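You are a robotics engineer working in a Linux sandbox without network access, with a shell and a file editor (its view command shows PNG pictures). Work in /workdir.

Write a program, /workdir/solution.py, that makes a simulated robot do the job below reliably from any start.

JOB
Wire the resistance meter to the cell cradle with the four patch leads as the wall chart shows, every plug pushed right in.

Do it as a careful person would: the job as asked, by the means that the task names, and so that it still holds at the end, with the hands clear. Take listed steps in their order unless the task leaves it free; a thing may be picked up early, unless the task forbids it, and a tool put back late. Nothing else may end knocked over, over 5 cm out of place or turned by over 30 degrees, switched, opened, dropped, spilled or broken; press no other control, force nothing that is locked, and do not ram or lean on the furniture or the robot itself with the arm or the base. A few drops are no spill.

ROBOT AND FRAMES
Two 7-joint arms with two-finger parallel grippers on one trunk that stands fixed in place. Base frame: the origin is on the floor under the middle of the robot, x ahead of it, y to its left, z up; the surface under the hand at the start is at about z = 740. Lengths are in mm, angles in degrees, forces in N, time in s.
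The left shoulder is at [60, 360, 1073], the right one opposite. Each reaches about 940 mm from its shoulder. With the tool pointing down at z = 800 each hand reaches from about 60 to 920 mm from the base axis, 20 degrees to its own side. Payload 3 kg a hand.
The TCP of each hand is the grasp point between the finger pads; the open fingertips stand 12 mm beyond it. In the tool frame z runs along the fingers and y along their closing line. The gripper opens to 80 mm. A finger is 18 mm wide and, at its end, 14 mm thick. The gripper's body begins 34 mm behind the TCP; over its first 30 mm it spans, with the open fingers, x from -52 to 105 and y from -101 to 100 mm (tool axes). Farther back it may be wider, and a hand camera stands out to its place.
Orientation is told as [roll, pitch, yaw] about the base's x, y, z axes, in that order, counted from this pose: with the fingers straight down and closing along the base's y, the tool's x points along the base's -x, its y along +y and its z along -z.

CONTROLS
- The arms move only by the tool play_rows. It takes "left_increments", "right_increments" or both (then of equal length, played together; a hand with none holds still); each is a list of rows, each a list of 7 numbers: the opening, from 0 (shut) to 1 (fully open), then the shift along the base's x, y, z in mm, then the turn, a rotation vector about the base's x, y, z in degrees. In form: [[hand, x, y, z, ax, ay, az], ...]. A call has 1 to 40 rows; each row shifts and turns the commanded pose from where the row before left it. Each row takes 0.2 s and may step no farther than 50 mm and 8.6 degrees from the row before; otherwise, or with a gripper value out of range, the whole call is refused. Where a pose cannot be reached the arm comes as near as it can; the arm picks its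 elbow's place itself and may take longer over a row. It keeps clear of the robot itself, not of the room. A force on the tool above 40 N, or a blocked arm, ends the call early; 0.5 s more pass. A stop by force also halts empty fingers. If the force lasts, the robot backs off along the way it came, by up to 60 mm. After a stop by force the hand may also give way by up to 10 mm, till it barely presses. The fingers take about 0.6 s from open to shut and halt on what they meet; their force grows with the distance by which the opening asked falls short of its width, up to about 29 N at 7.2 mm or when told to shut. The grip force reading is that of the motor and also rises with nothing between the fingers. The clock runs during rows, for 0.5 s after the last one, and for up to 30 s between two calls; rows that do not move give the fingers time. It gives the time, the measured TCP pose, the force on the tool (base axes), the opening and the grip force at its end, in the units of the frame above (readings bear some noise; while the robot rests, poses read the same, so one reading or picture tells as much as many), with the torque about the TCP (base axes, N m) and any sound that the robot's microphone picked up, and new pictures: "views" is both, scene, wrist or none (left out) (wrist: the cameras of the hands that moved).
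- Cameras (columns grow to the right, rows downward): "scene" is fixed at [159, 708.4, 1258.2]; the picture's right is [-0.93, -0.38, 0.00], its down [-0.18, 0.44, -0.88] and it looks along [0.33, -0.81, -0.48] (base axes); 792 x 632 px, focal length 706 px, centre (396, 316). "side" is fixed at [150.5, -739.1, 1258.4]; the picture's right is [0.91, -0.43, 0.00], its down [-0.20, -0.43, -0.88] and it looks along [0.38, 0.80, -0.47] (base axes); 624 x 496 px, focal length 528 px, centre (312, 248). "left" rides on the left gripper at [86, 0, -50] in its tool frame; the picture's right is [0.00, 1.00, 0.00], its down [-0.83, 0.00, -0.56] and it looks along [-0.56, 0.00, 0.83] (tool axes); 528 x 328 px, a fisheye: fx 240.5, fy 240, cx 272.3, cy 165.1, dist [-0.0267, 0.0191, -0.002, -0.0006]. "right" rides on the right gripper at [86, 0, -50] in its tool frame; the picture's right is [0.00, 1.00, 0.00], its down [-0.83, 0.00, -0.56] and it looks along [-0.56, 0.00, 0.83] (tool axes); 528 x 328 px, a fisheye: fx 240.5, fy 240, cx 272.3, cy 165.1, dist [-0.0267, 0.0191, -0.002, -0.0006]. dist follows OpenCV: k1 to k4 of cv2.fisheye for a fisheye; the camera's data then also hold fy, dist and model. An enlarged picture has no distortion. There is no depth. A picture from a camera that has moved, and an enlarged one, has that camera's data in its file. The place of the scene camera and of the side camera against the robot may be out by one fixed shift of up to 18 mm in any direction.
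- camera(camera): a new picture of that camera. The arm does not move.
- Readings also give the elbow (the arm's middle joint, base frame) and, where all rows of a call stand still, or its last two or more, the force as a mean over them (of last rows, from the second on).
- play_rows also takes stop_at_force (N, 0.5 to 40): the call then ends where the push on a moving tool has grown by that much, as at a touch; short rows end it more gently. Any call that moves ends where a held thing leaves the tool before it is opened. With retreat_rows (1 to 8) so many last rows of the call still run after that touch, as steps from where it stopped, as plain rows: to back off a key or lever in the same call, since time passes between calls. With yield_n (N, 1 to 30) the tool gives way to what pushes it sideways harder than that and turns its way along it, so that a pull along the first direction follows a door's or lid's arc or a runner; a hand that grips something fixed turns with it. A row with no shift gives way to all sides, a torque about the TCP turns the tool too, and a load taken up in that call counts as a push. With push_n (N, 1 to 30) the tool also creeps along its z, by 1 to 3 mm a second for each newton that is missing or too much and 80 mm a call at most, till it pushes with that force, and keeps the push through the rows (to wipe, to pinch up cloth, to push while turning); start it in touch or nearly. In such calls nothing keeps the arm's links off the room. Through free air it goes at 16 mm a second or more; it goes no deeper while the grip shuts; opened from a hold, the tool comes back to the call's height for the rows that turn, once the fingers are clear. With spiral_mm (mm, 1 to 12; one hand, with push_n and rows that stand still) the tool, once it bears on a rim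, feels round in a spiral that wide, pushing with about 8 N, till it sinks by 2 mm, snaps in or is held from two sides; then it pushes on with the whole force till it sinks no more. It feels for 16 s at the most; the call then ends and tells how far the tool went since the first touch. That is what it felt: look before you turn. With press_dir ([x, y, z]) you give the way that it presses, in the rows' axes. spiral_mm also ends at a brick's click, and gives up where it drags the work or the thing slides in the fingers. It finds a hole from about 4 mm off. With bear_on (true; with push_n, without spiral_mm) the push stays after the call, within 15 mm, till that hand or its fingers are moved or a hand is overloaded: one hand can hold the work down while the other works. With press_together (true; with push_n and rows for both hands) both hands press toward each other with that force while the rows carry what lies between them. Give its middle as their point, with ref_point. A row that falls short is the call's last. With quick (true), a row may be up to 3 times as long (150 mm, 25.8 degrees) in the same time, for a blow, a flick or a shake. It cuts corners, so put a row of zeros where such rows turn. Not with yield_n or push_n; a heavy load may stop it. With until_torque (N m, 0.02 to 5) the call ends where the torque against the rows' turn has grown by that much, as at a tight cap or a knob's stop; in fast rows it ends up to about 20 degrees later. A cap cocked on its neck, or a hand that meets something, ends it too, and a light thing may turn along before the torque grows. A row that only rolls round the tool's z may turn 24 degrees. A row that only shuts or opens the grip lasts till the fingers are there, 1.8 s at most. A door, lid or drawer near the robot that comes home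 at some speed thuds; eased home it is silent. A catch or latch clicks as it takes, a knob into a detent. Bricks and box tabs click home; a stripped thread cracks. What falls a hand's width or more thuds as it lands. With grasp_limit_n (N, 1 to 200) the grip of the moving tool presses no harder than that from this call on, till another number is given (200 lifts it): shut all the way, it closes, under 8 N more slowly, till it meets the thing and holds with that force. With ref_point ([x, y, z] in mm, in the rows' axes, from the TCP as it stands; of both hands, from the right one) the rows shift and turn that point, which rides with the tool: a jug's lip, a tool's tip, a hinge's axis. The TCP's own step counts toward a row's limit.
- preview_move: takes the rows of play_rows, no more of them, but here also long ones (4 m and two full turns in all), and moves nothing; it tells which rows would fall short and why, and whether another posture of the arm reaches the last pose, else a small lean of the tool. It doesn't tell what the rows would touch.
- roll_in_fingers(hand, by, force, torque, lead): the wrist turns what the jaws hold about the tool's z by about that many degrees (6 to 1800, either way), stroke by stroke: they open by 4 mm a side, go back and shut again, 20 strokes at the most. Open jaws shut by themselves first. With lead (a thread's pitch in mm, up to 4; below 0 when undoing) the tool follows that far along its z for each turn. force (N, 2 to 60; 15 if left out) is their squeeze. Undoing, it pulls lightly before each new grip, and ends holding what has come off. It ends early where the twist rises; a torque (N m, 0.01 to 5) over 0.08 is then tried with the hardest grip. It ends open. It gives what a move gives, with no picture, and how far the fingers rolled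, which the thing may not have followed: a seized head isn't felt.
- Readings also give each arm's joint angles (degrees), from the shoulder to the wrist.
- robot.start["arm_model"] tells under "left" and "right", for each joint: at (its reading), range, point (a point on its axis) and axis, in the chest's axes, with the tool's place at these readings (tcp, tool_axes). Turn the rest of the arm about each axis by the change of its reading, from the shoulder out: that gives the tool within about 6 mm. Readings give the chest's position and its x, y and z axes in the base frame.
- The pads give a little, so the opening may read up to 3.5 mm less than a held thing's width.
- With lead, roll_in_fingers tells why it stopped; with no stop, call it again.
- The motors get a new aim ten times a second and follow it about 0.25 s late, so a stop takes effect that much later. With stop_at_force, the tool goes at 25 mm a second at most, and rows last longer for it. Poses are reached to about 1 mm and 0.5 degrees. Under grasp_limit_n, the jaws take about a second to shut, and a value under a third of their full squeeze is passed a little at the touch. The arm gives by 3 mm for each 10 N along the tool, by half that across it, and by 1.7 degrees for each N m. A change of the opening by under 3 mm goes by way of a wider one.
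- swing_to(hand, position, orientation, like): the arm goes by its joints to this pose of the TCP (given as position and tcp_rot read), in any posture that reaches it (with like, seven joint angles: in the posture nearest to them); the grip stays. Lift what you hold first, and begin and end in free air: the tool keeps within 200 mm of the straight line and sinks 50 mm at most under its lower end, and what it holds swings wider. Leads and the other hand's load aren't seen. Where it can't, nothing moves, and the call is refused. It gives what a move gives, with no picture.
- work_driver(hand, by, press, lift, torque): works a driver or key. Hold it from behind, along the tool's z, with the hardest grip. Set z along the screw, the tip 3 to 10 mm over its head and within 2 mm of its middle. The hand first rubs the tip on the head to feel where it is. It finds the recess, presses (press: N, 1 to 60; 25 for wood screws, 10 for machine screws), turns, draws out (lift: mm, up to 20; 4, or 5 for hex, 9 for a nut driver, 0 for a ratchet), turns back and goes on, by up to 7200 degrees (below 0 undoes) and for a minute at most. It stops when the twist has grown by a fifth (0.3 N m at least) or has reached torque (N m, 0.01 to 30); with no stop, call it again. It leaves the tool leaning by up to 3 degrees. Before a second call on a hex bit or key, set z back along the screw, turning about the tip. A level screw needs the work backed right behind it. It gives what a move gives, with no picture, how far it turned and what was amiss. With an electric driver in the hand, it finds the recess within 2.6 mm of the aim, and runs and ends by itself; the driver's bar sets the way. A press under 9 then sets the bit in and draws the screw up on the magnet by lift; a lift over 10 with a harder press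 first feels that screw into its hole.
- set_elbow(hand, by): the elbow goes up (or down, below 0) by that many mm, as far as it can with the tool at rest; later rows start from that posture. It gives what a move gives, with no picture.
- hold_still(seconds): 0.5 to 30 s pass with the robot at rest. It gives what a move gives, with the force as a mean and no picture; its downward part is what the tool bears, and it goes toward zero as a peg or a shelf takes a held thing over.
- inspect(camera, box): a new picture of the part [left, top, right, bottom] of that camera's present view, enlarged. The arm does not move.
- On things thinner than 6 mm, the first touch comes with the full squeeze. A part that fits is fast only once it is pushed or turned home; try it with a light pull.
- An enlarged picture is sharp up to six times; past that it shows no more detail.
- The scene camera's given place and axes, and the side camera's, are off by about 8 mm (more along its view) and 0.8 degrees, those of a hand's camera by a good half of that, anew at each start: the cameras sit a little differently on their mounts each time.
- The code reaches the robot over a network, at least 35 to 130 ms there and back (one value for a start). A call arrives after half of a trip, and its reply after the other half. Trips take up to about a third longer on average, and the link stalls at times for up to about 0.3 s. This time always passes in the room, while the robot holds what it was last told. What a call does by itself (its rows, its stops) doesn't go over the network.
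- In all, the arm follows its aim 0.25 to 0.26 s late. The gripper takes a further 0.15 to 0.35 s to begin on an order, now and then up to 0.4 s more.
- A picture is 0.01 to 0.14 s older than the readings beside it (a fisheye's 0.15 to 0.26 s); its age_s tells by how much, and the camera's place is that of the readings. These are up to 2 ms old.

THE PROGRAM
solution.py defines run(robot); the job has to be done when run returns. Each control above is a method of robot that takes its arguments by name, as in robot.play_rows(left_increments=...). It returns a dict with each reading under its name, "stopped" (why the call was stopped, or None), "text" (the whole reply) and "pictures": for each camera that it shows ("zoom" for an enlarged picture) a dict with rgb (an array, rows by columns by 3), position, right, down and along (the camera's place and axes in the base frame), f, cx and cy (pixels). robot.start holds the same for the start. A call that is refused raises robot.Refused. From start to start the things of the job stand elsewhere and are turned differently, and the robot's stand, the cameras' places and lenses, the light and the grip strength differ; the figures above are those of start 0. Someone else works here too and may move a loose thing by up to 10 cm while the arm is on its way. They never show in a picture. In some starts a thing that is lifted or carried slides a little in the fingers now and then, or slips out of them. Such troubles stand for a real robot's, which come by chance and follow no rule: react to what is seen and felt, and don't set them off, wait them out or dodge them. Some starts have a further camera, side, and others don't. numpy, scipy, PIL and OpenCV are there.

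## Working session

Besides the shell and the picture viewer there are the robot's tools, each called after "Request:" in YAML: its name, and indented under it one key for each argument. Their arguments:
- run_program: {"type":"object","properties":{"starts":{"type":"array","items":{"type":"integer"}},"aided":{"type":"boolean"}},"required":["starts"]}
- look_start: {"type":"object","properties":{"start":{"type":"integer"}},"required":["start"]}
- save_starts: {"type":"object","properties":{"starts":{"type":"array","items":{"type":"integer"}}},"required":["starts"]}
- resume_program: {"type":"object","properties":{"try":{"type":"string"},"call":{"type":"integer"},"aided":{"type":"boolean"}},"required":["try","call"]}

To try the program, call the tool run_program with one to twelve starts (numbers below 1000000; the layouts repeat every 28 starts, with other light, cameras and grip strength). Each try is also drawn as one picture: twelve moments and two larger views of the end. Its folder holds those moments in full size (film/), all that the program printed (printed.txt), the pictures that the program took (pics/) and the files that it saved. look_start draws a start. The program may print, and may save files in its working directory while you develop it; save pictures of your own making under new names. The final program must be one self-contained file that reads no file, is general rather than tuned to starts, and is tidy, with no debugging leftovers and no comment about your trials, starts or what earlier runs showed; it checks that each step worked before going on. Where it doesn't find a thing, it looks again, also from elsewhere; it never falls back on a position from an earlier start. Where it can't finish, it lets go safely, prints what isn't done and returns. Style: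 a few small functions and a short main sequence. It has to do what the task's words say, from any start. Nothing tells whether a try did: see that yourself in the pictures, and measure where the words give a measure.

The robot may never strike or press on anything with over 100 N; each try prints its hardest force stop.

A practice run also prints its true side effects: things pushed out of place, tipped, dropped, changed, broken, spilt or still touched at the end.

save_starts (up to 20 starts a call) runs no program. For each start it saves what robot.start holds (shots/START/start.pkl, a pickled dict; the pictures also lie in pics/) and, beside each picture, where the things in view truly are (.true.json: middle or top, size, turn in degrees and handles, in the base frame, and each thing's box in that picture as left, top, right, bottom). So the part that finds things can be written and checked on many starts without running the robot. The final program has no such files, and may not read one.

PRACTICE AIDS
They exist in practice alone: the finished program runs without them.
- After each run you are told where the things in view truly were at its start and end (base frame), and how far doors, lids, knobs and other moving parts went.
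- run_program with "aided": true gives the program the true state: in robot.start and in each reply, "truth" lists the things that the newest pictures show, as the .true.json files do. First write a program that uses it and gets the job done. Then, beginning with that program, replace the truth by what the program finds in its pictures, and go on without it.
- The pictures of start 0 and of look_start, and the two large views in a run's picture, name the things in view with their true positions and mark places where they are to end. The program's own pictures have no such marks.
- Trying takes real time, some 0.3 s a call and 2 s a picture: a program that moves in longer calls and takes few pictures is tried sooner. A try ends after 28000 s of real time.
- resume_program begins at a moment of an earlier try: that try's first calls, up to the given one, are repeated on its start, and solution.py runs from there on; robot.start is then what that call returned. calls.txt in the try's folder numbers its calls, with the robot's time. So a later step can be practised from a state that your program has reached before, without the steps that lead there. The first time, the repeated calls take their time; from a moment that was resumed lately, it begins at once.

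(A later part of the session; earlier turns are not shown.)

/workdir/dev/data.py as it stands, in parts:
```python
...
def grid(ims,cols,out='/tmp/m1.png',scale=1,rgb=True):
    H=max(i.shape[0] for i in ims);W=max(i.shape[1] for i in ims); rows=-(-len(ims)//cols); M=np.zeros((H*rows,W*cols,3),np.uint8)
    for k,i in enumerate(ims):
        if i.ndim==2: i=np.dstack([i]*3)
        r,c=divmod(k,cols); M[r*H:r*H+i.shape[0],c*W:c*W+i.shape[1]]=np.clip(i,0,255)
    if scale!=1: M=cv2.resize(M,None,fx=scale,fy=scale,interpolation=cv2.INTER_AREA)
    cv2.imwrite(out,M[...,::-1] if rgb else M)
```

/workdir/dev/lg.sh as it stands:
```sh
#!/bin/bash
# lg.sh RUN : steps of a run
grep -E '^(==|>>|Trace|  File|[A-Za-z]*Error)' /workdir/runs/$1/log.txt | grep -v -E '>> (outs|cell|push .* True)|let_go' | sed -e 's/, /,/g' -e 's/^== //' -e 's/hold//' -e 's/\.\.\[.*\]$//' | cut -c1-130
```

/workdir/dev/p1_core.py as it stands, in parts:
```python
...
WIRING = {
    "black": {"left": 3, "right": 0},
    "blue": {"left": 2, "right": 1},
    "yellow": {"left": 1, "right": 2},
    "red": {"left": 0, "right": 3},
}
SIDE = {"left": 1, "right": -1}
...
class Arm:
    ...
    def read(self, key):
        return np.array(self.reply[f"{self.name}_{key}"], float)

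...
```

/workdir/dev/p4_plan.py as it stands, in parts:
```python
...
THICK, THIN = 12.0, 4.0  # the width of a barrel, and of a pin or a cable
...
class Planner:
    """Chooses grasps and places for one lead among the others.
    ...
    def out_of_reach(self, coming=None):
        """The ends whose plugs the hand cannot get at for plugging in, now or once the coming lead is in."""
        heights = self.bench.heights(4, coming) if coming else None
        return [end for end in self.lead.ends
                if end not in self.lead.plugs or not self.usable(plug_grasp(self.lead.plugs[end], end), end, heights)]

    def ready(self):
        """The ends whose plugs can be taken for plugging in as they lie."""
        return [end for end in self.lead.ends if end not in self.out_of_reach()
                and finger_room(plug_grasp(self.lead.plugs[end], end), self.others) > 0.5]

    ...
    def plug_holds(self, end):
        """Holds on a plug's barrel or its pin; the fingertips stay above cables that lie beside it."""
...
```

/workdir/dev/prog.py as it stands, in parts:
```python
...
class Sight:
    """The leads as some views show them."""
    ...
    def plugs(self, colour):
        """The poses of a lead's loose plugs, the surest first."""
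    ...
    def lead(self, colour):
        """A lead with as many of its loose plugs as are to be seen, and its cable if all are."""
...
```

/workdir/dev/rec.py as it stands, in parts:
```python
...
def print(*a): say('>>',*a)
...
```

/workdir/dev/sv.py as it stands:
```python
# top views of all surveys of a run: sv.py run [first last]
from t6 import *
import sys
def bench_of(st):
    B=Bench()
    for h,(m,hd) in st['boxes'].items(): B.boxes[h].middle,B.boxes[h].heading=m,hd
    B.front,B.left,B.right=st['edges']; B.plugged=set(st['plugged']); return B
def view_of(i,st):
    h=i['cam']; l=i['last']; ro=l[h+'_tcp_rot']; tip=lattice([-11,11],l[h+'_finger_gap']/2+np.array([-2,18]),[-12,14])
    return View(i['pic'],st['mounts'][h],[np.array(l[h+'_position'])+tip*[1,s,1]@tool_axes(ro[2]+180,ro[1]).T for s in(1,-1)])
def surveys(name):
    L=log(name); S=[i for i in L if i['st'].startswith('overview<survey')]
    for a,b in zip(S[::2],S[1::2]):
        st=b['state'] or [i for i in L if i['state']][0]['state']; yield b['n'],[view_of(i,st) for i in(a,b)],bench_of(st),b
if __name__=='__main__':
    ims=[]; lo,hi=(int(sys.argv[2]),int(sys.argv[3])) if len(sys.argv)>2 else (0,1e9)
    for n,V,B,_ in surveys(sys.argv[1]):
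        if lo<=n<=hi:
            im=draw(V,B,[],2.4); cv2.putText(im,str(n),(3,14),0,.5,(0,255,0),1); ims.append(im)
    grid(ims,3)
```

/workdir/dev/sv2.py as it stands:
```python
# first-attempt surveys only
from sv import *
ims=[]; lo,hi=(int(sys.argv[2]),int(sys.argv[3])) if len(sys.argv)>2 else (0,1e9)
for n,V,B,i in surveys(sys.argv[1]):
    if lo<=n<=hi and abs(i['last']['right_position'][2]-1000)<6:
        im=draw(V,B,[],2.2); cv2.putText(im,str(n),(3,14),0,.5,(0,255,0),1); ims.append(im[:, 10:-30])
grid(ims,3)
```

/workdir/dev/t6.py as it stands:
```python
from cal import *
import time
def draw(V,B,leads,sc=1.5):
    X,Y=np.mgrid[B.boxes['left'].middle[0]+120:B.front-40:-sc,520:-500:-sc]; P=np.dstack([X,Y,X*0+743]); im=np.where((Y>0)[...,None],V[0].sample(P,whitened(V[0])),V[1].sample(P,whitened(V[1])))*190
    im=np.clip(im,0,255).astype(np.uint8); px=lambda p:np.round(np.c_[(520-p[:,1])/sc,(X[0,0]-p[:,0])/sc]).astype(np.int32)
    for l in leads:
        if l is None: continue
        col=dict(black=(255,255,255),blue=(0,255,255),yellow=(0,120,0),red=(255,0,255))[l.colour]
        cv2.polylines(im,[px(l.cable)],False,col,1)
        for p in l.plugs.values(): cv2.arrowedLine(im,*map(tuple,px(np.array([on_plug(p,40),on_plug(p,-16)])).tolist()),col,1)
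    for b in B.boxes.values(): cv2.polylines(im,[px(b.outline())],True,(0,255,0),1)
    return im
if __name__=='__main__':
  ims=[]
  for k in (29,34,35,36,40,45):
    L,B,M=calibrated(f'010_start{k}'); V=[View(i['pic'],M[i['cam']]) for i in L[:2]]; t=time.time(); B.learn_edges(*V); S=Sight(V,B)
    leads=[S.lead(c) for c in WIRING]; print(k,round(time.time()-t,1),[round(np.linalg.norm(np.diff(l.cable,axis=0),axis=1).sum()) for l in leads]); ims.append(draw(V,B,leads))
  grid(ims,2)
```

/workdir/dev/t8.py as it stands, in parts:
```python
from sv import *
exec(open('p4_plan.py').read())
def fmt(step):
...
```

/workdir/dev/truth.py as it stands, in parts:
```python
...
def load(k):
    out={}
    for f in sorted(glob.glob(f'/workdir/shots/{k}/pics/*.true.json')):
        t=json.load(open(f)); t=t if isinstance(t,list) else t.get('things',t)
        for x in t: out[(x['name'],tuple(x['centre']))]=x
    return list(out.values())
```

View /tmp/m1.png

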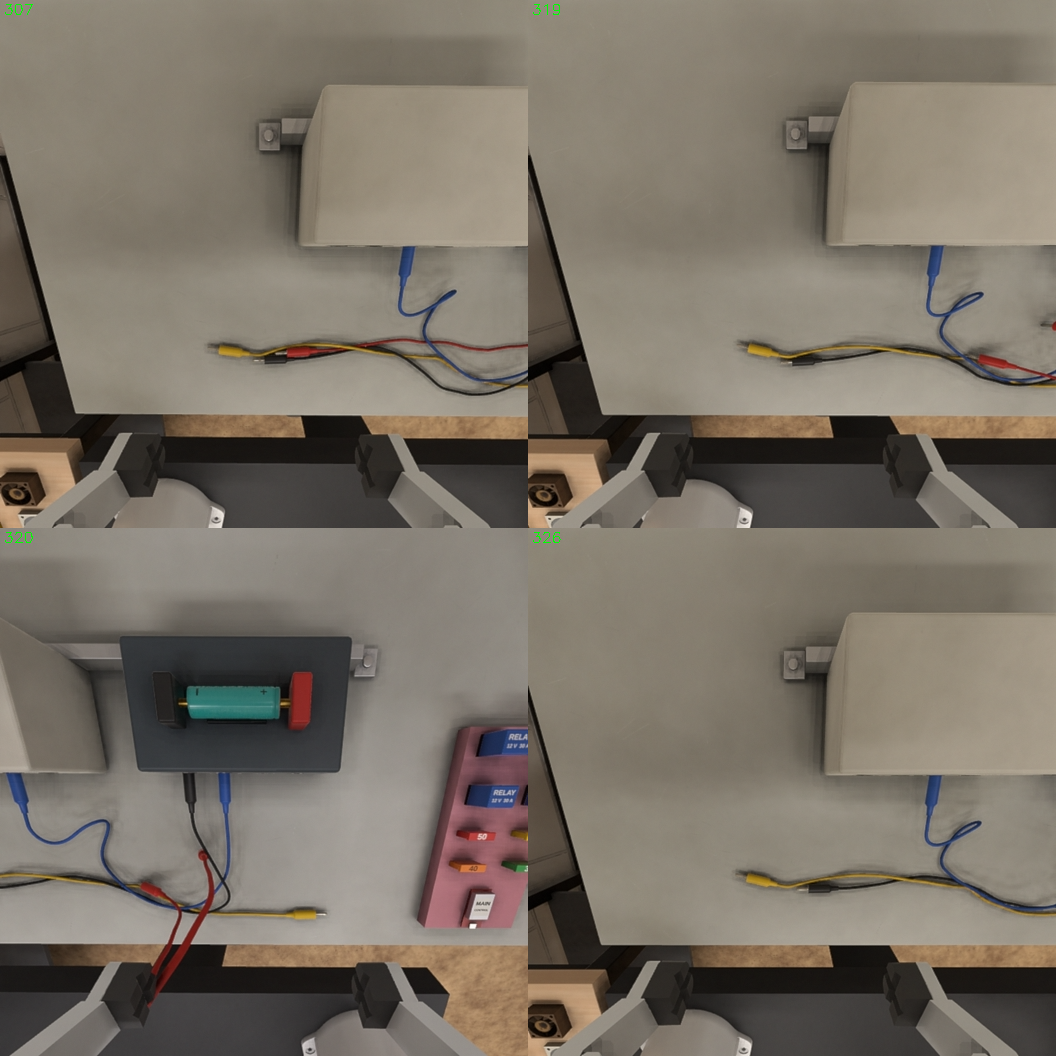

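```bash
cd /workdir/dev; python3 sv2.py 023_start7 0 530
```

```text
(no output)
```

View /tmp/m1.png

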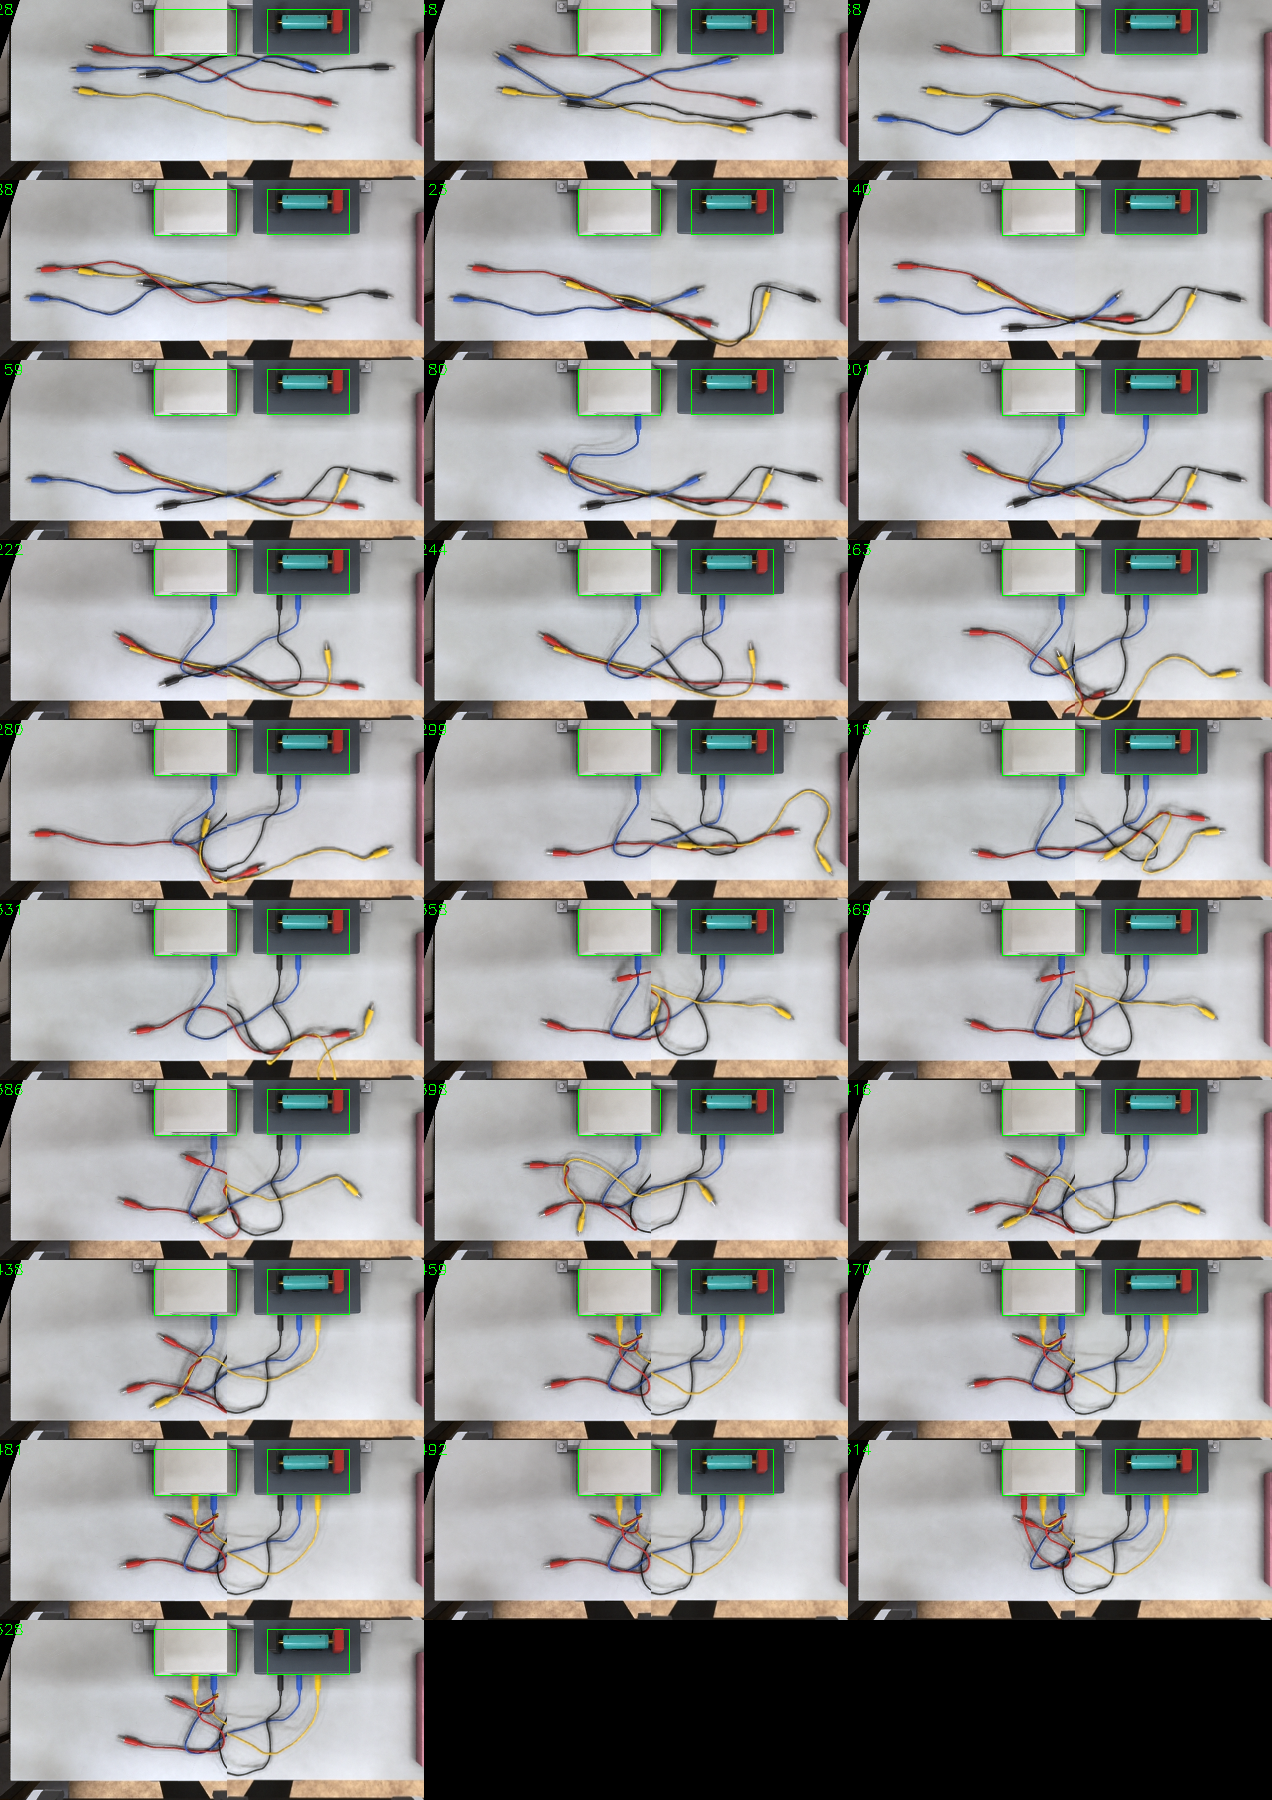

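```bash
cd /workdir/dev; cat cal.py | head -40; cat data.py; ls ../runs | tr '\n' ' '; for k in 15 10; do echo "=== $k"; ./lg.sh 023_start$k | uniq -c | head -80; done
```

```text
from data import *
import types
exec(open('p1_core.py').read()); exec(open('p2_box.py').read()); exec(open('p3_see.py').read())
np.set_printoptions(precision=2,suppress=True,linewidth=170)
def calibrated(name):
    L=log(name); B=Bench(); meter,cradle=B.boxes.values(); Z=np.zeros(6); M={}
    spot_cradle(View([i for i in L if i['cam']=='right'][0]['pic'],Z),cradle); c=[i for i in L if i['tag']=='cal']; spot_meter(View(c[0]['pic'],Z),meter)
    for h,b in(('left',meter),('right',cradle)):
        arm=types.SimpleNamespace(mount=Z); S=[]
        for i in c:
            if i['cam']!=h: continue
            v=View(i['pic'],Z); p=find_sockets(v,b,SOCKET_PLACES)
            if p is not None: S.append((v,p))
        if S: fit_mount(arm,b,S)
        M[h]=arm.mount
    return L,B,M
import pickle,glob,numpy as np,cv2
def log(name): return pickle.load(open(glob.glob(f'/workdir/runs/{name}/log.pkl')[0],'rb'))
def grid(ims,cols,out='/tmp/m1.png',scale=1,rgb=True):
    H=max(i.shape[0] for i in ims);W=max(i.shape[1] for i in ims); rows=-(-len(ims)//cols); M=np.zeros((H*rows,W*cols,3),np.uint8)
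    for k,i in enumerate(ims):
        if i.ndim==2: i=np.dstack([i]*3)
        r,c=divmod(k,cols); M[r*H:r*H+i.shape[0],c*W:c*W+i.shape[1]]=np.clip(i,0,255)
    if scale!=1: M=cv2.resize(M,None,fx=scale,fy=scale,interpolation=cv2.INTER_AREA)
    cv2.imwrite(out,M[...,::-1] if rgb else M)
002_start8 003_start0 004_start0 005_start0 006_start0 007_start14 007_start17 008_start17 008_start8 009_start0 010_start29 010_start34 010_start35 010_start36 010_start40 010_start45 011_start0 011_start2 012_start2 013_start2 014_start17 014_start36 014_start45 014_start73 014_start8 015_start2 016_start0 017_start0 018_start0 018_start2 018_start5 018_start8 019_start0 019_start2 019_start5 019_start8 020_start17 020_start2 020_start6 020_start8 021_start8 022_start12 022_start17 022_start18 022_start6 023_start1 023_start10 023_start11 023_start13 023_start14 023_start15 023_start17 023_start18 023_start3 023_start4 023_start7 023_start9 === 15
      1 #37 shift_plug (red,left,[390,190,757,90,-15],s=13) [325,84,797,30,-15]
      1 #63 shift_plug (red,right,[388,-295,753,-99,0],s=13) [385,-294,793,-30,0]
      1 #88 plug_in (black,right,[348,-349,756,-92,34],s=0)
      1 #116 plug_in (black,left,[341,154,756,100,34],s=0)
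      1 #145 shift_plug (red,right,[396,-345,755,-79,15],s=-10) [356,-340,795,-90,15]
      1 #170 shift_plug (yellow,right,[317,-247,755,-88,15],s=13) [319,-332,795,-100,15]
      1 #188 plug_in (red,right,[357,-313,756,-100,34],s=0)
      1 #209 plug_in (red,left,[313,18,756,-16,34],s=0)
      1 #231 plug_in (yellow,right,[319,-331,756,-98,34],s=0)
      1 #254 plug_in (yellow,left,[302,171,756,88,34],s=0)
      1 #276 plug_in (blue,left,[397,326,756,89,34],s=0)
      1 #296 unplug left blue
      1 #312 plug_in (blue,left,[334,202,756,40,34],s=0)
      1 #332 unplug left blue
      1 #346 plug_in (blue,left,[336,202,756,39,34],s=0)
      1 #367 unplug left blue
      1 #383 plug_in (blue,left,[335,202,756,40,34],s=0)
      1 #405 unplug left blue
      1 #420 plug_in (blue,left,[336,201,756,39,34],s=0)
      1 #442 unplug left blue
      1 #456 plug_in (blue,left,[335,201,756,40,34],s=0)
      1 #478 unplug left blue
      1 #493 plug_in (blue,left,[335,200,756,40,34],s=0)
      1 #513 unplug left blue
      1 #527 plug_in (blue,left,[338,202,756,35,34],s=0)
      1 #549 unplug left blue
      1 #563 plug_in (blue,left,[335,199,756,36,34],s=0)
      1 #585 unplug left blue
      1 #599 plug_in (blue,left,[335,203,756,38,34],s=0)
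      1 #621 unplug left blue
      1 #636 plug_in (blue,left,[334,200,756,38,34],s=0)
      1 #658 unplug left blue
      1 #673 plug_in (blue,left,[335,199,756,38,34],s=0)
      1 #694 unplug left blue
      1 #709 plug_in (blue,left,[336,200,756,36,34],s=0)
      1 #730 unplug left blue
      1 #744 plug_in (blue,left,[336,201,756,40,34],s=0)
      1 #765 unplug left blue
      1 #780 plug_in (blue,left,[335,201,756,38,34],s=0)
      1 #800 unplug left blue
      1 #816 plug_in (blue,left,[335,202,756,40,34],s=0)
      1 #837 unplug left blue
      1 #852 plug_in (blue,left,[336,201,756,38,34],s=0)
      1 #874 unplug left blue
      1 >> Not done: [('meter','blue'),('cradle','blue')]
=== 10
      1 #28 shift_plug (blue,left,[450,227,753,88,0],s=527) [346,-60,1253,90,0]
      1 #50 shift_plug (red,left,[387,283,757,93,15],s=527) [332,-91,1257,80,15]
      1 #69 shift_plug (black,left,[339,288,757,96,15],s=13) [338,242,797,100,15]
      1 #86 shift_plug (red,right,[367,-165,757,-84,15],s=13) [283,-208,797,-10,15]
      1 #104 shift_plug (red,left,[411,231,757,64,-15],s=5) [352,148,797,30,-15]
      1 #122 shift_plug (blue,right,[372,-124,755,-82,15],s=13) [349,-289,795,-55,15]
      1 #140 shift_plug (black,left,[341,252,755,104,15],s=5) [317,220,795,100,15]
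      1 #158 shift_plug (blue,left,[373,208,755,94,15],s=13) [379,184,795,55,15]
      1 #178 plug_in (black,left,[321,216,756,118,34],s=0)
      1 #199 plug_in (black,right,[373,-232,756,-62,34],s=0)
      1 #219 shift_plug (blue,left,[392,197,753,106,0],s=13) [373,212,793,78,0]
      1 >> the fingers closed to 18.0 mm on the blue lead
      1 #232 shift_plug (blue,left,[390,197,755,106,-15],s=13) [373,212,795,78,-15]
      1 #249 plug_in (blue,left,[371,209,756,84,34],s=0)
      1 #269 shift_plug (blue,right,[319,-196,754,-90,15],s=75) [313,-89,863,-55,15]
      1 >> the fingers were stopped above the blue lead
      1 #280 shift_plug (blue,right,[318,-186,754,-94,15],s=85) [308,-81,873,-55,15]
      1 >> the fingers were stopped above the blue lead
      1 #291 shift_plug (blue,right,[318,-176,754,-95,15],s=95) [302,-72,883,-55,15]
      1 >> the fingers were stopped above the blue lead
      1 #302 shift_plug (blue,right,[319,-166,754,-89,15],s=105) [304,-76,893,-55,15]
      1 >> the fingers were stopped above the blue lead
      1 #313 shift_plug (blue,right,[319,-156,754,-85,15],s=115) [304,-76,903,-55,15]
      1 >> the fingers were stopped above the blue lead
      1 #323 shift_plug (blue,right,[318,-186,754,-87,15],s=84) [308,-81,873,-55,15]
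      1 >> the fingers were stopped above the blue lead
      1 #334 shift_plug (blue,right,[317,-146,754,-86,15],s=125) [297,-32,913,-78,15]
      1 >> the fingers were stopped above the blue lead
      1 #345 shift_plug (blue,right,[317,-136,754,-94,15],s=134) [327,-227,923,-78,15]
      1 >> the fingers were stopped above the blue lead
      1 #355 shift_plug (blue,right,[318,-126,754,-99,15],s=145) [327,-212,933,-78,15]
      1 >> the fingers closed to 1.9 mm on the blue lead
      1 #366 shift_plug (blue,right,[319,-116,754,-103,15],s=155) [307,-197,943,-78,15]
      1 >> the fingers closed to 1.6 mm on the blue lead
      1 #378 plug_in (yellow,left,[292,263,756,89,34],s=0)
      1 #401 shift_plug (blue,right,[316,-216,754,-82,15],s=55) [325,-105,843,-55,15]
      1 >> the fingers closed to 2.3 mm on the blue lead
      1 #413 press_again left blue 5.0
      1 >> push meter False 4.8
      1 >> push meter False 4.7
      1 >> push meter False 4.6
      1 #428 shift_plug (blue,right,[313,-206,754,-88,15],s=65) [319,-97,853,-55,15]
      1 >> the fingers closed to 1.9 mm on the blue lead
      1 #439 shift_plug (blue,right,[311,-196,754,-89,15],s=75) [313,-89,863,-55,15]
      1 >> the fingers closed to 2.1 mm on the blue lead
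      1 #451 shift_plug (blue,right,[309,-186,754,-90,15],s=85) [307,-81,873,-55,15]
      1 >> the fingers closed to 1.9 mm on the blue lead
      1 #463 shift_plug (blue,right,[308,-176,754,-95,15],s=95) [302,-72,883,-55,15]
      1 >> the fingers closed to 2.3 mm on the blue lead
      1 #475 shift_plug (blue,right,[308,-166,754,-95,15],s=105) [304,-76,893,-55,15]
      1 >> the fingers closed to 1.8 mm on the blue lead
      1 #487 shift_plug (blue,right,[307,-206,754,-87,15],s=65) [319,-97,853,-55,15]
      1 >> the fingers closed to 2.1 mm on the blue lead
      1 #499 shift_plug (blue,right,[305,-216,754,-81,15],s=54) [325,-105,843,-55,15]
      1 >> the fingers were stopped above the blue lead
      1 #510 shift_plug (blue,right,[303,-196,754,-90,15],s=75) [313,-89,863,-55,15]
      1 >> the fingers closed to 2.3 mm on the blue lead
      1 #522 shift_plug (blue,right,[301,-186,754,-93,15],s=85) [307,-81,873,-55,15]
      1 #538 plug_in (blue,right,[320,-145,756,-34,34],s=0)
      1 #559 shift_plug (yellow,right,[302,-266,755,-69,15],s=13) [348,-272,795,-100,15]
      1 #576 plug_in (yellow,right,[347,-267,756,-97,34],s=0)
      1 #597 plug_in (red,right,[266,-227,756,-55,34],s=0)
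      1 >> push cradle False 14.1
      1 >> a plug does not go into the cradle
      1 #621 plug_in (red,right,[266,-227,756,-52,34],s=0)
      1 >> push cradle False 13.3
      1 >> a plug does not go into the cradle
      1 #645 plug_in (red,right,[269,-226,756,-48,34],s=0)
      1 >> push cradle False 4.3
      1 >> push cradle False 4.1
      1 >> push cradle False 3.8
      1 #665 press_again right red 3
      1 #676 plug_in (red,left,[339,64,756,63,34],s=0)
```

```bash
cd /workdir/dev; cat > ini.py <<'E'
from sv import *
exec(open('p4_plan.py').read())
RUNS={0:'019_start0',2:'020_start2',5:'019_start5',6:'022_start6',8:'021_start8',12:'022_start12'}
RUNS.update({k:f'023_start{k}' for k in (1,3,4,7,9,10,11,13,14,15,17,18)})
def first(k):
    n,V,B,i=next(surveys(RUNS[k])); B.front=min(B.front,B.boxes['left'].middle[0]-230); return V,B
if __name__=='__main__':
  ims=[]
  for k in sorted(RUNS):
    try: V,B=first(k)
    except Exception as e: print(k,e); continue
    S=Sight(V,B); leads=[S.lead(c) for c in WIRING]; im=draw(V,B,[],1.7); cv2.putText(im,str(k),(3,14),0,.5,(0,255,0),1); ims.append(im[:,30:-30])
    m=B.boxes['left'].middle; o=f'{k:2d} ym={m[1]:.0f} xf={m[0]:.0f} '
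    for l in leads:
        P=Planner(B,l,leads); o+=' | '+l.colour[:3]
        for e in SIDE:
            if e not in l.plugs: o+=' ?'; continue
            p=l.plugs[e]; c='R' if e in P.ready() else 'c' if e not in P.out_of_reach() else 'v' if any(h.width==THICK for h in P.plug_holds(e)) else 'p' if any(True for h in P.plug_holds(e)) else 'X'
            o+=f' {c}({p[0]-m[0]:.0f},{p[1]-m[1]:.0f})'
    print(o)
  grid(ims,3)
E
python3 ini.py
```

```text
 0 ym=69 xf=536  | bla v(-77,140) v(-96,-393) | blu R(-70,241) X(-66,-296) | yel R(-213,128) R(-184,-416) | red R(-196,220) X(-100,-316)
 1 ym=69 xf=484  | bla c(-195,117) R(-131,-424) | blu X(-25,102) v(-37,-440) | yel R(-207,203) R(-193,-343) | red R(-91,215) X(-5,-318)
 2 ym=120 xf=485  | bla R(-105,208) c(-220,-316) | blu X(-42,103) R(-71,-438) | yel c(-188,135) R(-196,-406) | red R(-181,220) X(-106,-309)
 3 ym=70 xf=486  | bla R(-141,130) R(-140,-410) | blu p(-44,138) X(-54,-380) | yel v(-60,213) X(-82,-323) | red p(-105,114) p(-21,-416)
 4 ym=70 xf=485  | bla v(-18,245) R(-139,-283) | blu v(-72,183) X(-75,-356) | yel R(-191,175) R(-168,-369) | red X(-99,109) v(-86,-432)
 5 ym=71 xf=485  | bla p(-76,112) v(-56,-431) | blu R(-191,174) X(-70,-355) | yel R(-105,249) R(-204,-278) | red v(-15,218) X(-32,-326)
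 6 ym=71 xf=486  | bla R(-148,139) R(-166,-399) | blu v(56,246) X(-38,-289) | yel R(-100,216) c(-176,-315) | red v(-88,128) v(-87,-415)
 7 ym=69 xf=484  | bla X(-45,109) v(-27,-424) | blu R(-32,261) X(-33,-266) | yel R(-78,256) R(-165,-279) | red v(16,225) X(-107,-300)
 8 ym=121 xf=485  | bla R(-141,112) R(-133,-430) | blu X(-52,121) p(4,-411) | yel R(-201,208) R(-211,-336) | red R(-67,222) X(-107,-320)
 9 ym=169 xf=584  | bla R(-148,123) X(-28,-407) | blu v(-30,215) X(-27,-329) | yel R(-187,165) R(-163,-376) | red v(-82,149) p(-96,-387)
10 ym=69 xf=486  | bla R(-148,231) R(-113,-308) | blu v(-35,171) X(-50,-371) | yel R(-193,215) R(-173,-327) | red R(-100,227) X(-82,-315)
11 ym=69 xf=485  | bla v(8,162) v(-37,-376) | blu v(3,236) X(-73,-301) | yel R(-211,125) R(-199,-419) | red R(-144,218) R(-114,-325)
12 ym=171 xf=485  | bla v(-65,165) v(-77,-377) | blu X(-33,117) v(-21,-413) | yel R(-209,125) R(-201,-420) | red R(-163,238) X(-99,-304)
13 ym=119 xf=486  | bla R(-204,116) R(-131,-418) | blu X(-50,90) R(-68,-451) | yel R(-114,219) R(-186,-304) | red R(-59,223) X(-104,-317)
14 ym=71 xf=484  | bla R(-118,152) R(-192,-387) | blu v(-53,137) v(-86,-406) | yel R(-150,249) c(-196,-295) | red R(-68,223) X(-99,-321)
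15 ym=71 xf=484  | bla R(-144,102) R(-137,-440) | blu R(-90,278) X(-67,-262) | yel R(-191,214) c(-167,-328) | red v(-95,131) v(-94,-409)
17 ym=121 xf=484  | bla R(-146,141) R(-174,-380) | blu X(-87,69) v(14,-451) | yel R(-86,267) R(-166,-267) | red v(-42,237) X(-90,-305)
18 ym=71 xf=486  | bla R(-68,241) R(-151,-292) | blu p(-62,102) p(59,-426) | yel R(-208,202) R(-198,-339) | red R(-149,250) v(-115,-272)
```

View /tmp/m1.png

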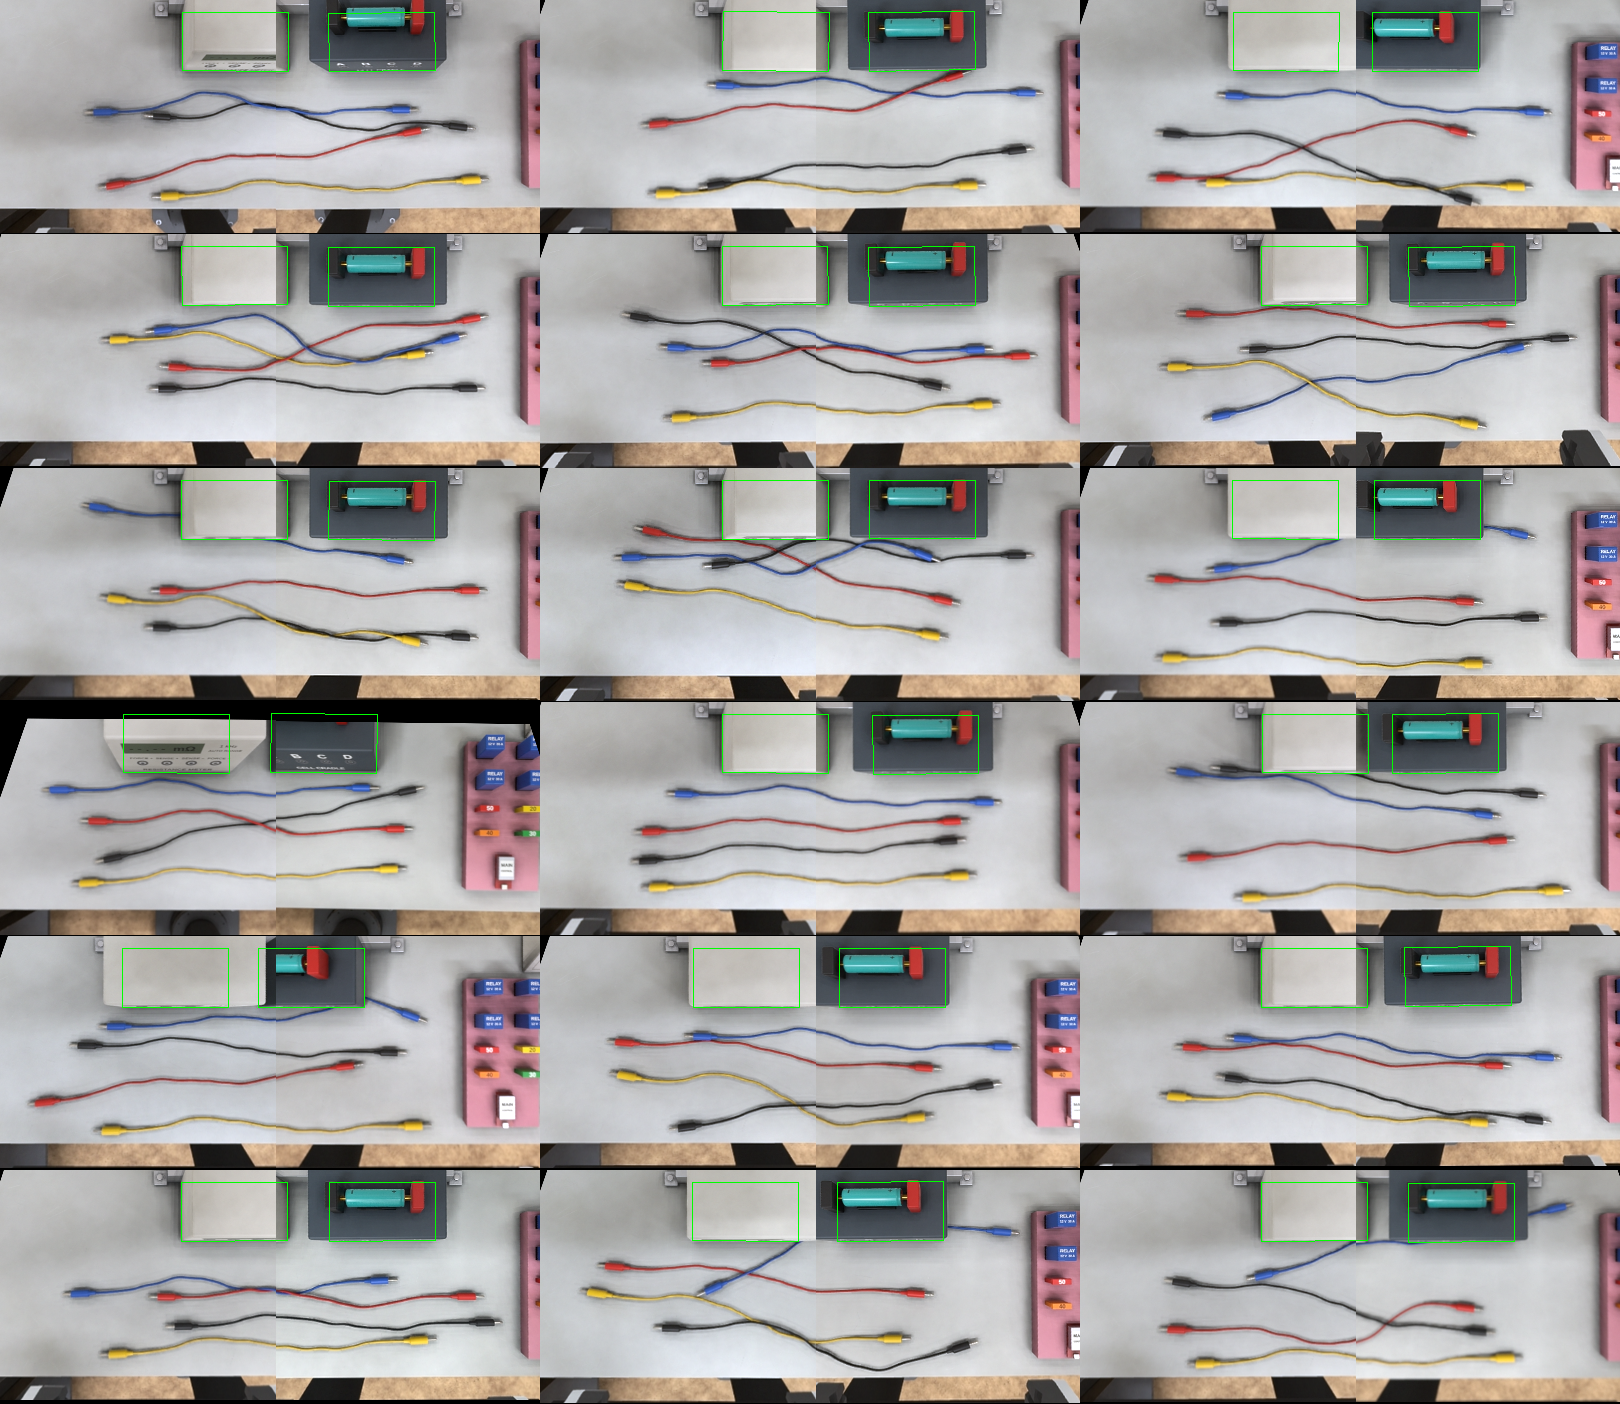

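```bash
cd /workdir/dev; cat kin.py; grep -h 'travel<touch' ../runs/02[23]*/log.txt | sed -e 's/.* g\([0-9.]*\) .*/\1/' | tr '\n' ' '; echo; python3 - <<'E'
import glob,re
for f in sorted(glob.glob('/workdir/runs/0[12]*/log.txt')):
    cur=None;out=[]
    L=open(f).read().split('\n')
    for i,l in enumerate(L):
        if l.startswith('== ') and 'let_go' not in l: cur=l
        m=re.search(r'\[[-\d.]+,[-\d.]+,([\d.]+)\] h\S+ l(\S+) F\S+ g([\d.]+) .* grip<take',l)
        if m and cur and 's=' in cur:
            s=int(re.search(r's=(-?\d+)',cur).group(1))
            if s<0 or 40<s<480: out.append(f"{'P' if s<0 else 'c'}(l{m.group(2)},z{float(m.group(1))-740:.1f},g{m.group(3)}{'!' if L[i+1].startswith('>>') else ''})")
    if out: print(f.split('/')[-2],*out)
E
```

```text
import pickle,numpy as np
from scipy.spatial.transform import Rotation as Rot
from scipy.optimize import least_squares
S=pickle.load(open('/workdir/shots/0/start.pkl','rb')); M=S['arm_model']; CH=np.array(S['chest position'])
def axes(psi,th): return Rot.from_euler('yz',[th,psi-180],degrees=True).as_matrix()@np.diag([-1.,1,-1])
def fk(h,q):
    m=M[h]; R=np.eye(3); t=np.zeros(3); pts=[]
    for a,p,w,x in zip(m['at'],m['point'],m['axis'],q):
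        p=np.array(p); pts.append(R@p+t+CH); r=Rot.from_rotvec(np.array(w)*np.radians(x-a)).as_matrix()
        t=R@(p-r@p)+t; R=R@r
    return R@np.array(m['tcp'])+t+CH, R@np.array(m['tool_axes']).T, np.array(pts)
def ik(h,pose,q0=None):
    lim=np.array(M[h]['range']); Rt=axes(*pose[3:])
    q0=np.array([10,5,20,145,-60,40,-40.]) if q0 is None else q0
    def f(q):
        p,R,_=fk(h,q); return np.r_[p-pose[:3],200*Rot.from_matrix(R@Rt.T).as_rotvec(),.01*(q[0]-5),.01*(q[2]-20)]
    r=least_squares(f,q0,bounds=(lim[:,0],lim[:,1])); return np.round(r.x).astype(int),round(float(np.linalg.norm(r.fun[:6])),1)
if __name__=='__main__':
    for p in([420,170,1000,0,34],[400,200,1000,0,20],[400,200,1000,20,20],[420,200,1000,0,15],[345,170,850,0,34],[375,224,800,0,34],[375,224,795,0,34],[335,134,795,0,34],[335,250,860,-30,25],[365,80,830,35,45],[405,170,880,0,55],[280,312,756,90,34],[280,400,810,90,34],[280,400,850,90,34],[280,312,850,45,34],[340,300,810,45,34],[340,250,810,0,34],[350,80,900,0,45],[300,130,850,0,34],[280,330,756,90,0],[280,330,850,90,0],[450,330,850,-90,20]):
        print(p,*ik('left',np.array(p,float)))
0.0 0.0 0.1 0.1 0.1 0.3 0.0 0.0 0.0 0.0 0.0 0.0 0.0 0.0 0.0 0.2 2.5 3.9 3.3 4.0 2.2 2.2 3.9 4.1 4.1 3.2 
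019_start0 c(l15,z14.3,g2.6) P(l15,z14.4,g3.0)
019_start2 P(l-15,z16.0,g10.2!)
019_start5 c(l30,z15.3,g0.1!) c(l15,z14.2,g1.5) P(l15,z17.3,g2.3) c(l16,z14.1,g1.4)
019_start8 P(l15,z14.0,g3.0) P(l15,z14.2,g3.2) P(l15,z14.8,g2.8) P(l15,z15.6,g2.6)
020_start17 c(l15,z14.4,g2.6) c(l15,z14.2,g2.0) P(l-14,z16.5,g2.8) c(l-0,z12.3,g2.3) P(l14,z17.4,g2.9) P(l15,z16.3,g2.4)
020_start2 P(l15,z15.5,g2.4)
020_start8 P(l15,z15.0,g2.6) P(l15,z16.1,g2.7) P(l15,z15.8,g2.4) P(l-15,z14.4,g2.3)
021_start8 P(l15,z14.4,g2.8)
022_start12 c(l15,z14.3,g1.7) c(l30,z15.1,g2.4)
022_start17 P(l16,z17.8,g2.1) c(l15,z14.2,g2.3) c(l15,z17.0,g3.0) P(l-15,z14.4,g2.7)
022_start18 P(l15,z14.4,g3.0) P(l15,z15.1,g3.1) P(l15,z17.8,g3.1) P(l15,z17.3,g3.7) c(l15,z14.7,g2.5)
022_start6 c(l15,z14.2,g2.5)
023_start1 c(l30,z15.0,g2.6)
023_start10 c(l15,z15.4,g1.9!) c(l15,z14.1,g1.6!) c(l15,z14.3,g2.3!) c(l15,z14.3,g1.9!) c(l15,z14.2,g2.1!) c(l15,z14.3,g1.9!) c(l15,z14.5,g2.3!) c(l15,z14.5,g1.8!) c(l15,z16.0,g2.1!) c(l15,z15.7,g2.3!) c(l15,z14.3,g2.4)
023_start13 P(l-0,z15.9,g2.5) P(l15,z17.1,g2.5) c(l30,z14.9,g1.6!)
023_start15 P(l15,z14.5,g2.8)
023_start17 c(l15,z14.2,g2.5) P(l15,z17.6,g2.6)
023_start18 P(l15,z14.7,g2.8)
023_start3 P(l0,z12.3,g2.7) c(l30,z15.1,g0.7!) c(l15,z14.1,g1.5!) c(l30,z15.0,g1.1!) c(l30,z15.4,g0.0!) c(l30,z15.0,g0.9!) c(l30,z15.2,g1.4!) c(l30,z15.6,g0.1!) c(l15,z14.3,g1.9!) c(l15,z14.1,g1.7!) c(l30,z15.5,g0.0!) c(l15,z15.0,g3.4) c(l15,z15.6,g0.1!)
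023_start4 c(l30,z15.0,g1.4!) c(l30,z15.3,g2.6) P(l15,z14.5,g2.8)
023_start7 P(l15,z15.4,g4.6) c(l15,z14.2,g2.7) c(l15,z14.4,g2.8) c(l30,z15.8,g3.8) c(l-15,z14.4,g2.3!) c(l30,z15.4,g3.1)
023_start9 P(l15,z14.4,g2.6)
```

```bash
cd /workdir/dev; cat build.sh x1.py; grep -h -E "did not get" ../runs/0[12]*/log.txt | sort | uniq -c | head -30; python3 - <<'E'
import pickle,glob
s=pickle.load(open(glob.glob('/workdir/shots/*/start.pkl')[0],'rb'))
import pprint; pprint.pprint(s['arm_model']['left'],width=200,compact=True)
E
```

```text
#!/bin/bash
cd /workdir/dev; cat p1_core.py p2_box.py p3_see.py p4_plan.py p5_act.py > prog.py
if [ "$1" = final ]; then cp prog.py ../solution.py; else cat prog.py $1 rec.py > ../solution.py; fi
python3 -m pyflakes prog.py 2>/dev/null; python3 -c "import ast;ast.parse(open('../solution.py').read())"
def restore(job,robot,st):
    for h,a in job.arms.items():
        a.mount=np.array(st['mounts'][h]); job.bench.boxes[h].middle=np.array(st['boxes'][h][0]); job.bench.boxes[h].heading=st['boxes'][h][1]
    b=job.bench; b.front,b.left,b.right=st['edges']; b.plugged=set(st['plugged']); job.calibrated=True; job.pushes=2
_J=Job.__init__
def _init(self,robot):
    _J(self,robot); restore(self,robot,STATE)
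Job.__init__=_init
def run(robot):
    job=Job(robot)
    for _ in range(ROUNDS):
        try:
            if job.work(): return
        except (Trouble, robot.Refused) as trouble:
            print(trouble); job.let_go()
    job.survey()
      1 >> the left hand did not get to [ 3.310e+02 -1.000e+00  1.255e+03]
      2 >> the left hand did not get to [ 315.  -15. 1255.]
      1 >> the left hand did not get to [ 327. -150. 1255.]
      1 >> the left hand did not get to [ 333. -136. 1255.]
      1 >> the left hand did not get to [ 344. -165. 1257.]
      1 >> the left hand did not get to [ 347. -135. 1255.]
      1 >> the left hand did not get to [ 347. -135. 1257.]
      1 >> the left hand did not get to [ 406.  347. 1253.]
      1 >> the left hand did not get to [295. 122. 795.]
      1 >> the left hand did not get to [295. 130. 795.]
      1 >> the left hand did not get to [311.  98. 795.]
      1 >> the left hand did not get to [317. -76. 868.]
      1 >> the left hand did not get to [353. 166. 810.]
      1 >> the left hand did not get to [355. 159. 811.]
      1 >> the left hand did not get to [367. 158. 808.]
      1 >> the left hand did not get to [367. 158. 810.]
      2 >> the left hand did not get to [367. 227. 796.]
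      1 >> the left hand did not get to [369. 154. 810.]
      1 >> the left hand did not get to [369. 163. 810.]
      1 >> the left hand did not get to [369. 180. 808.]
      1 >> the left hand did not get to [369. 180. 810.]
      1 >> the left hand did not get to [369. 180. 811.]
      1 >> the left hand did not get to [370. 165. 808.]
      1 >> the left hand did not get to [370. 165. 810.]
      1 >> the left hand did not get to [371. 146. 808.]
      1 >> the left hand did not get to [371. 157. 808.]
      1 >> the left hand did not get to [372. 147. 810.]
      1 >> the left hand did not get to [439. -75. 800.]
      1 >> the left hand did not get to [439. 139. 835.]
      1 >> the left hand did not get to [441. -73. 800.]
{'at': [17.5, -0.83, 4.9, 120.41, 0.08, 60.42, 22.36],
 'axis': [[0.0, 0.0, -1.0], [0.3008, 0.9537, 0.0], [0.0139, -0.0044, -0.9999], [0.3811, 0.9246, 0.0012], [-0.8043, 0.3308, 0.4935], [0.3804, 0.9248, 0.0], [0.0, 0.0, 1.0]],
 'point': [[60.0, 360.0, 0.0], [60.0, 360.0, 0.0], [55.6, 361.4, 316.0], [131.9, 330.0, 317.2], [478.4, 187.3, 199.4], [478.4, 187.3, 199.4], [559.7, 153.8, 92.4]],
 'range': [[-164.0, 164.0], [-99.0, 99.0], [-164.0, 164.0], [6.0, 174.0], [-164.0, 164.0], [-33.0, 179.0], [-209.0, 119.0]],
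 'slides': [False, False, False, False, False, False, False],
 'tcp': [559.7, 153.8, -7.6],
 'tool_axes': [[-1.0, -0.0001, 0.0], [-0.0001, 1.0, 0.0], [0.0, 0.0, -1.0]]}
```

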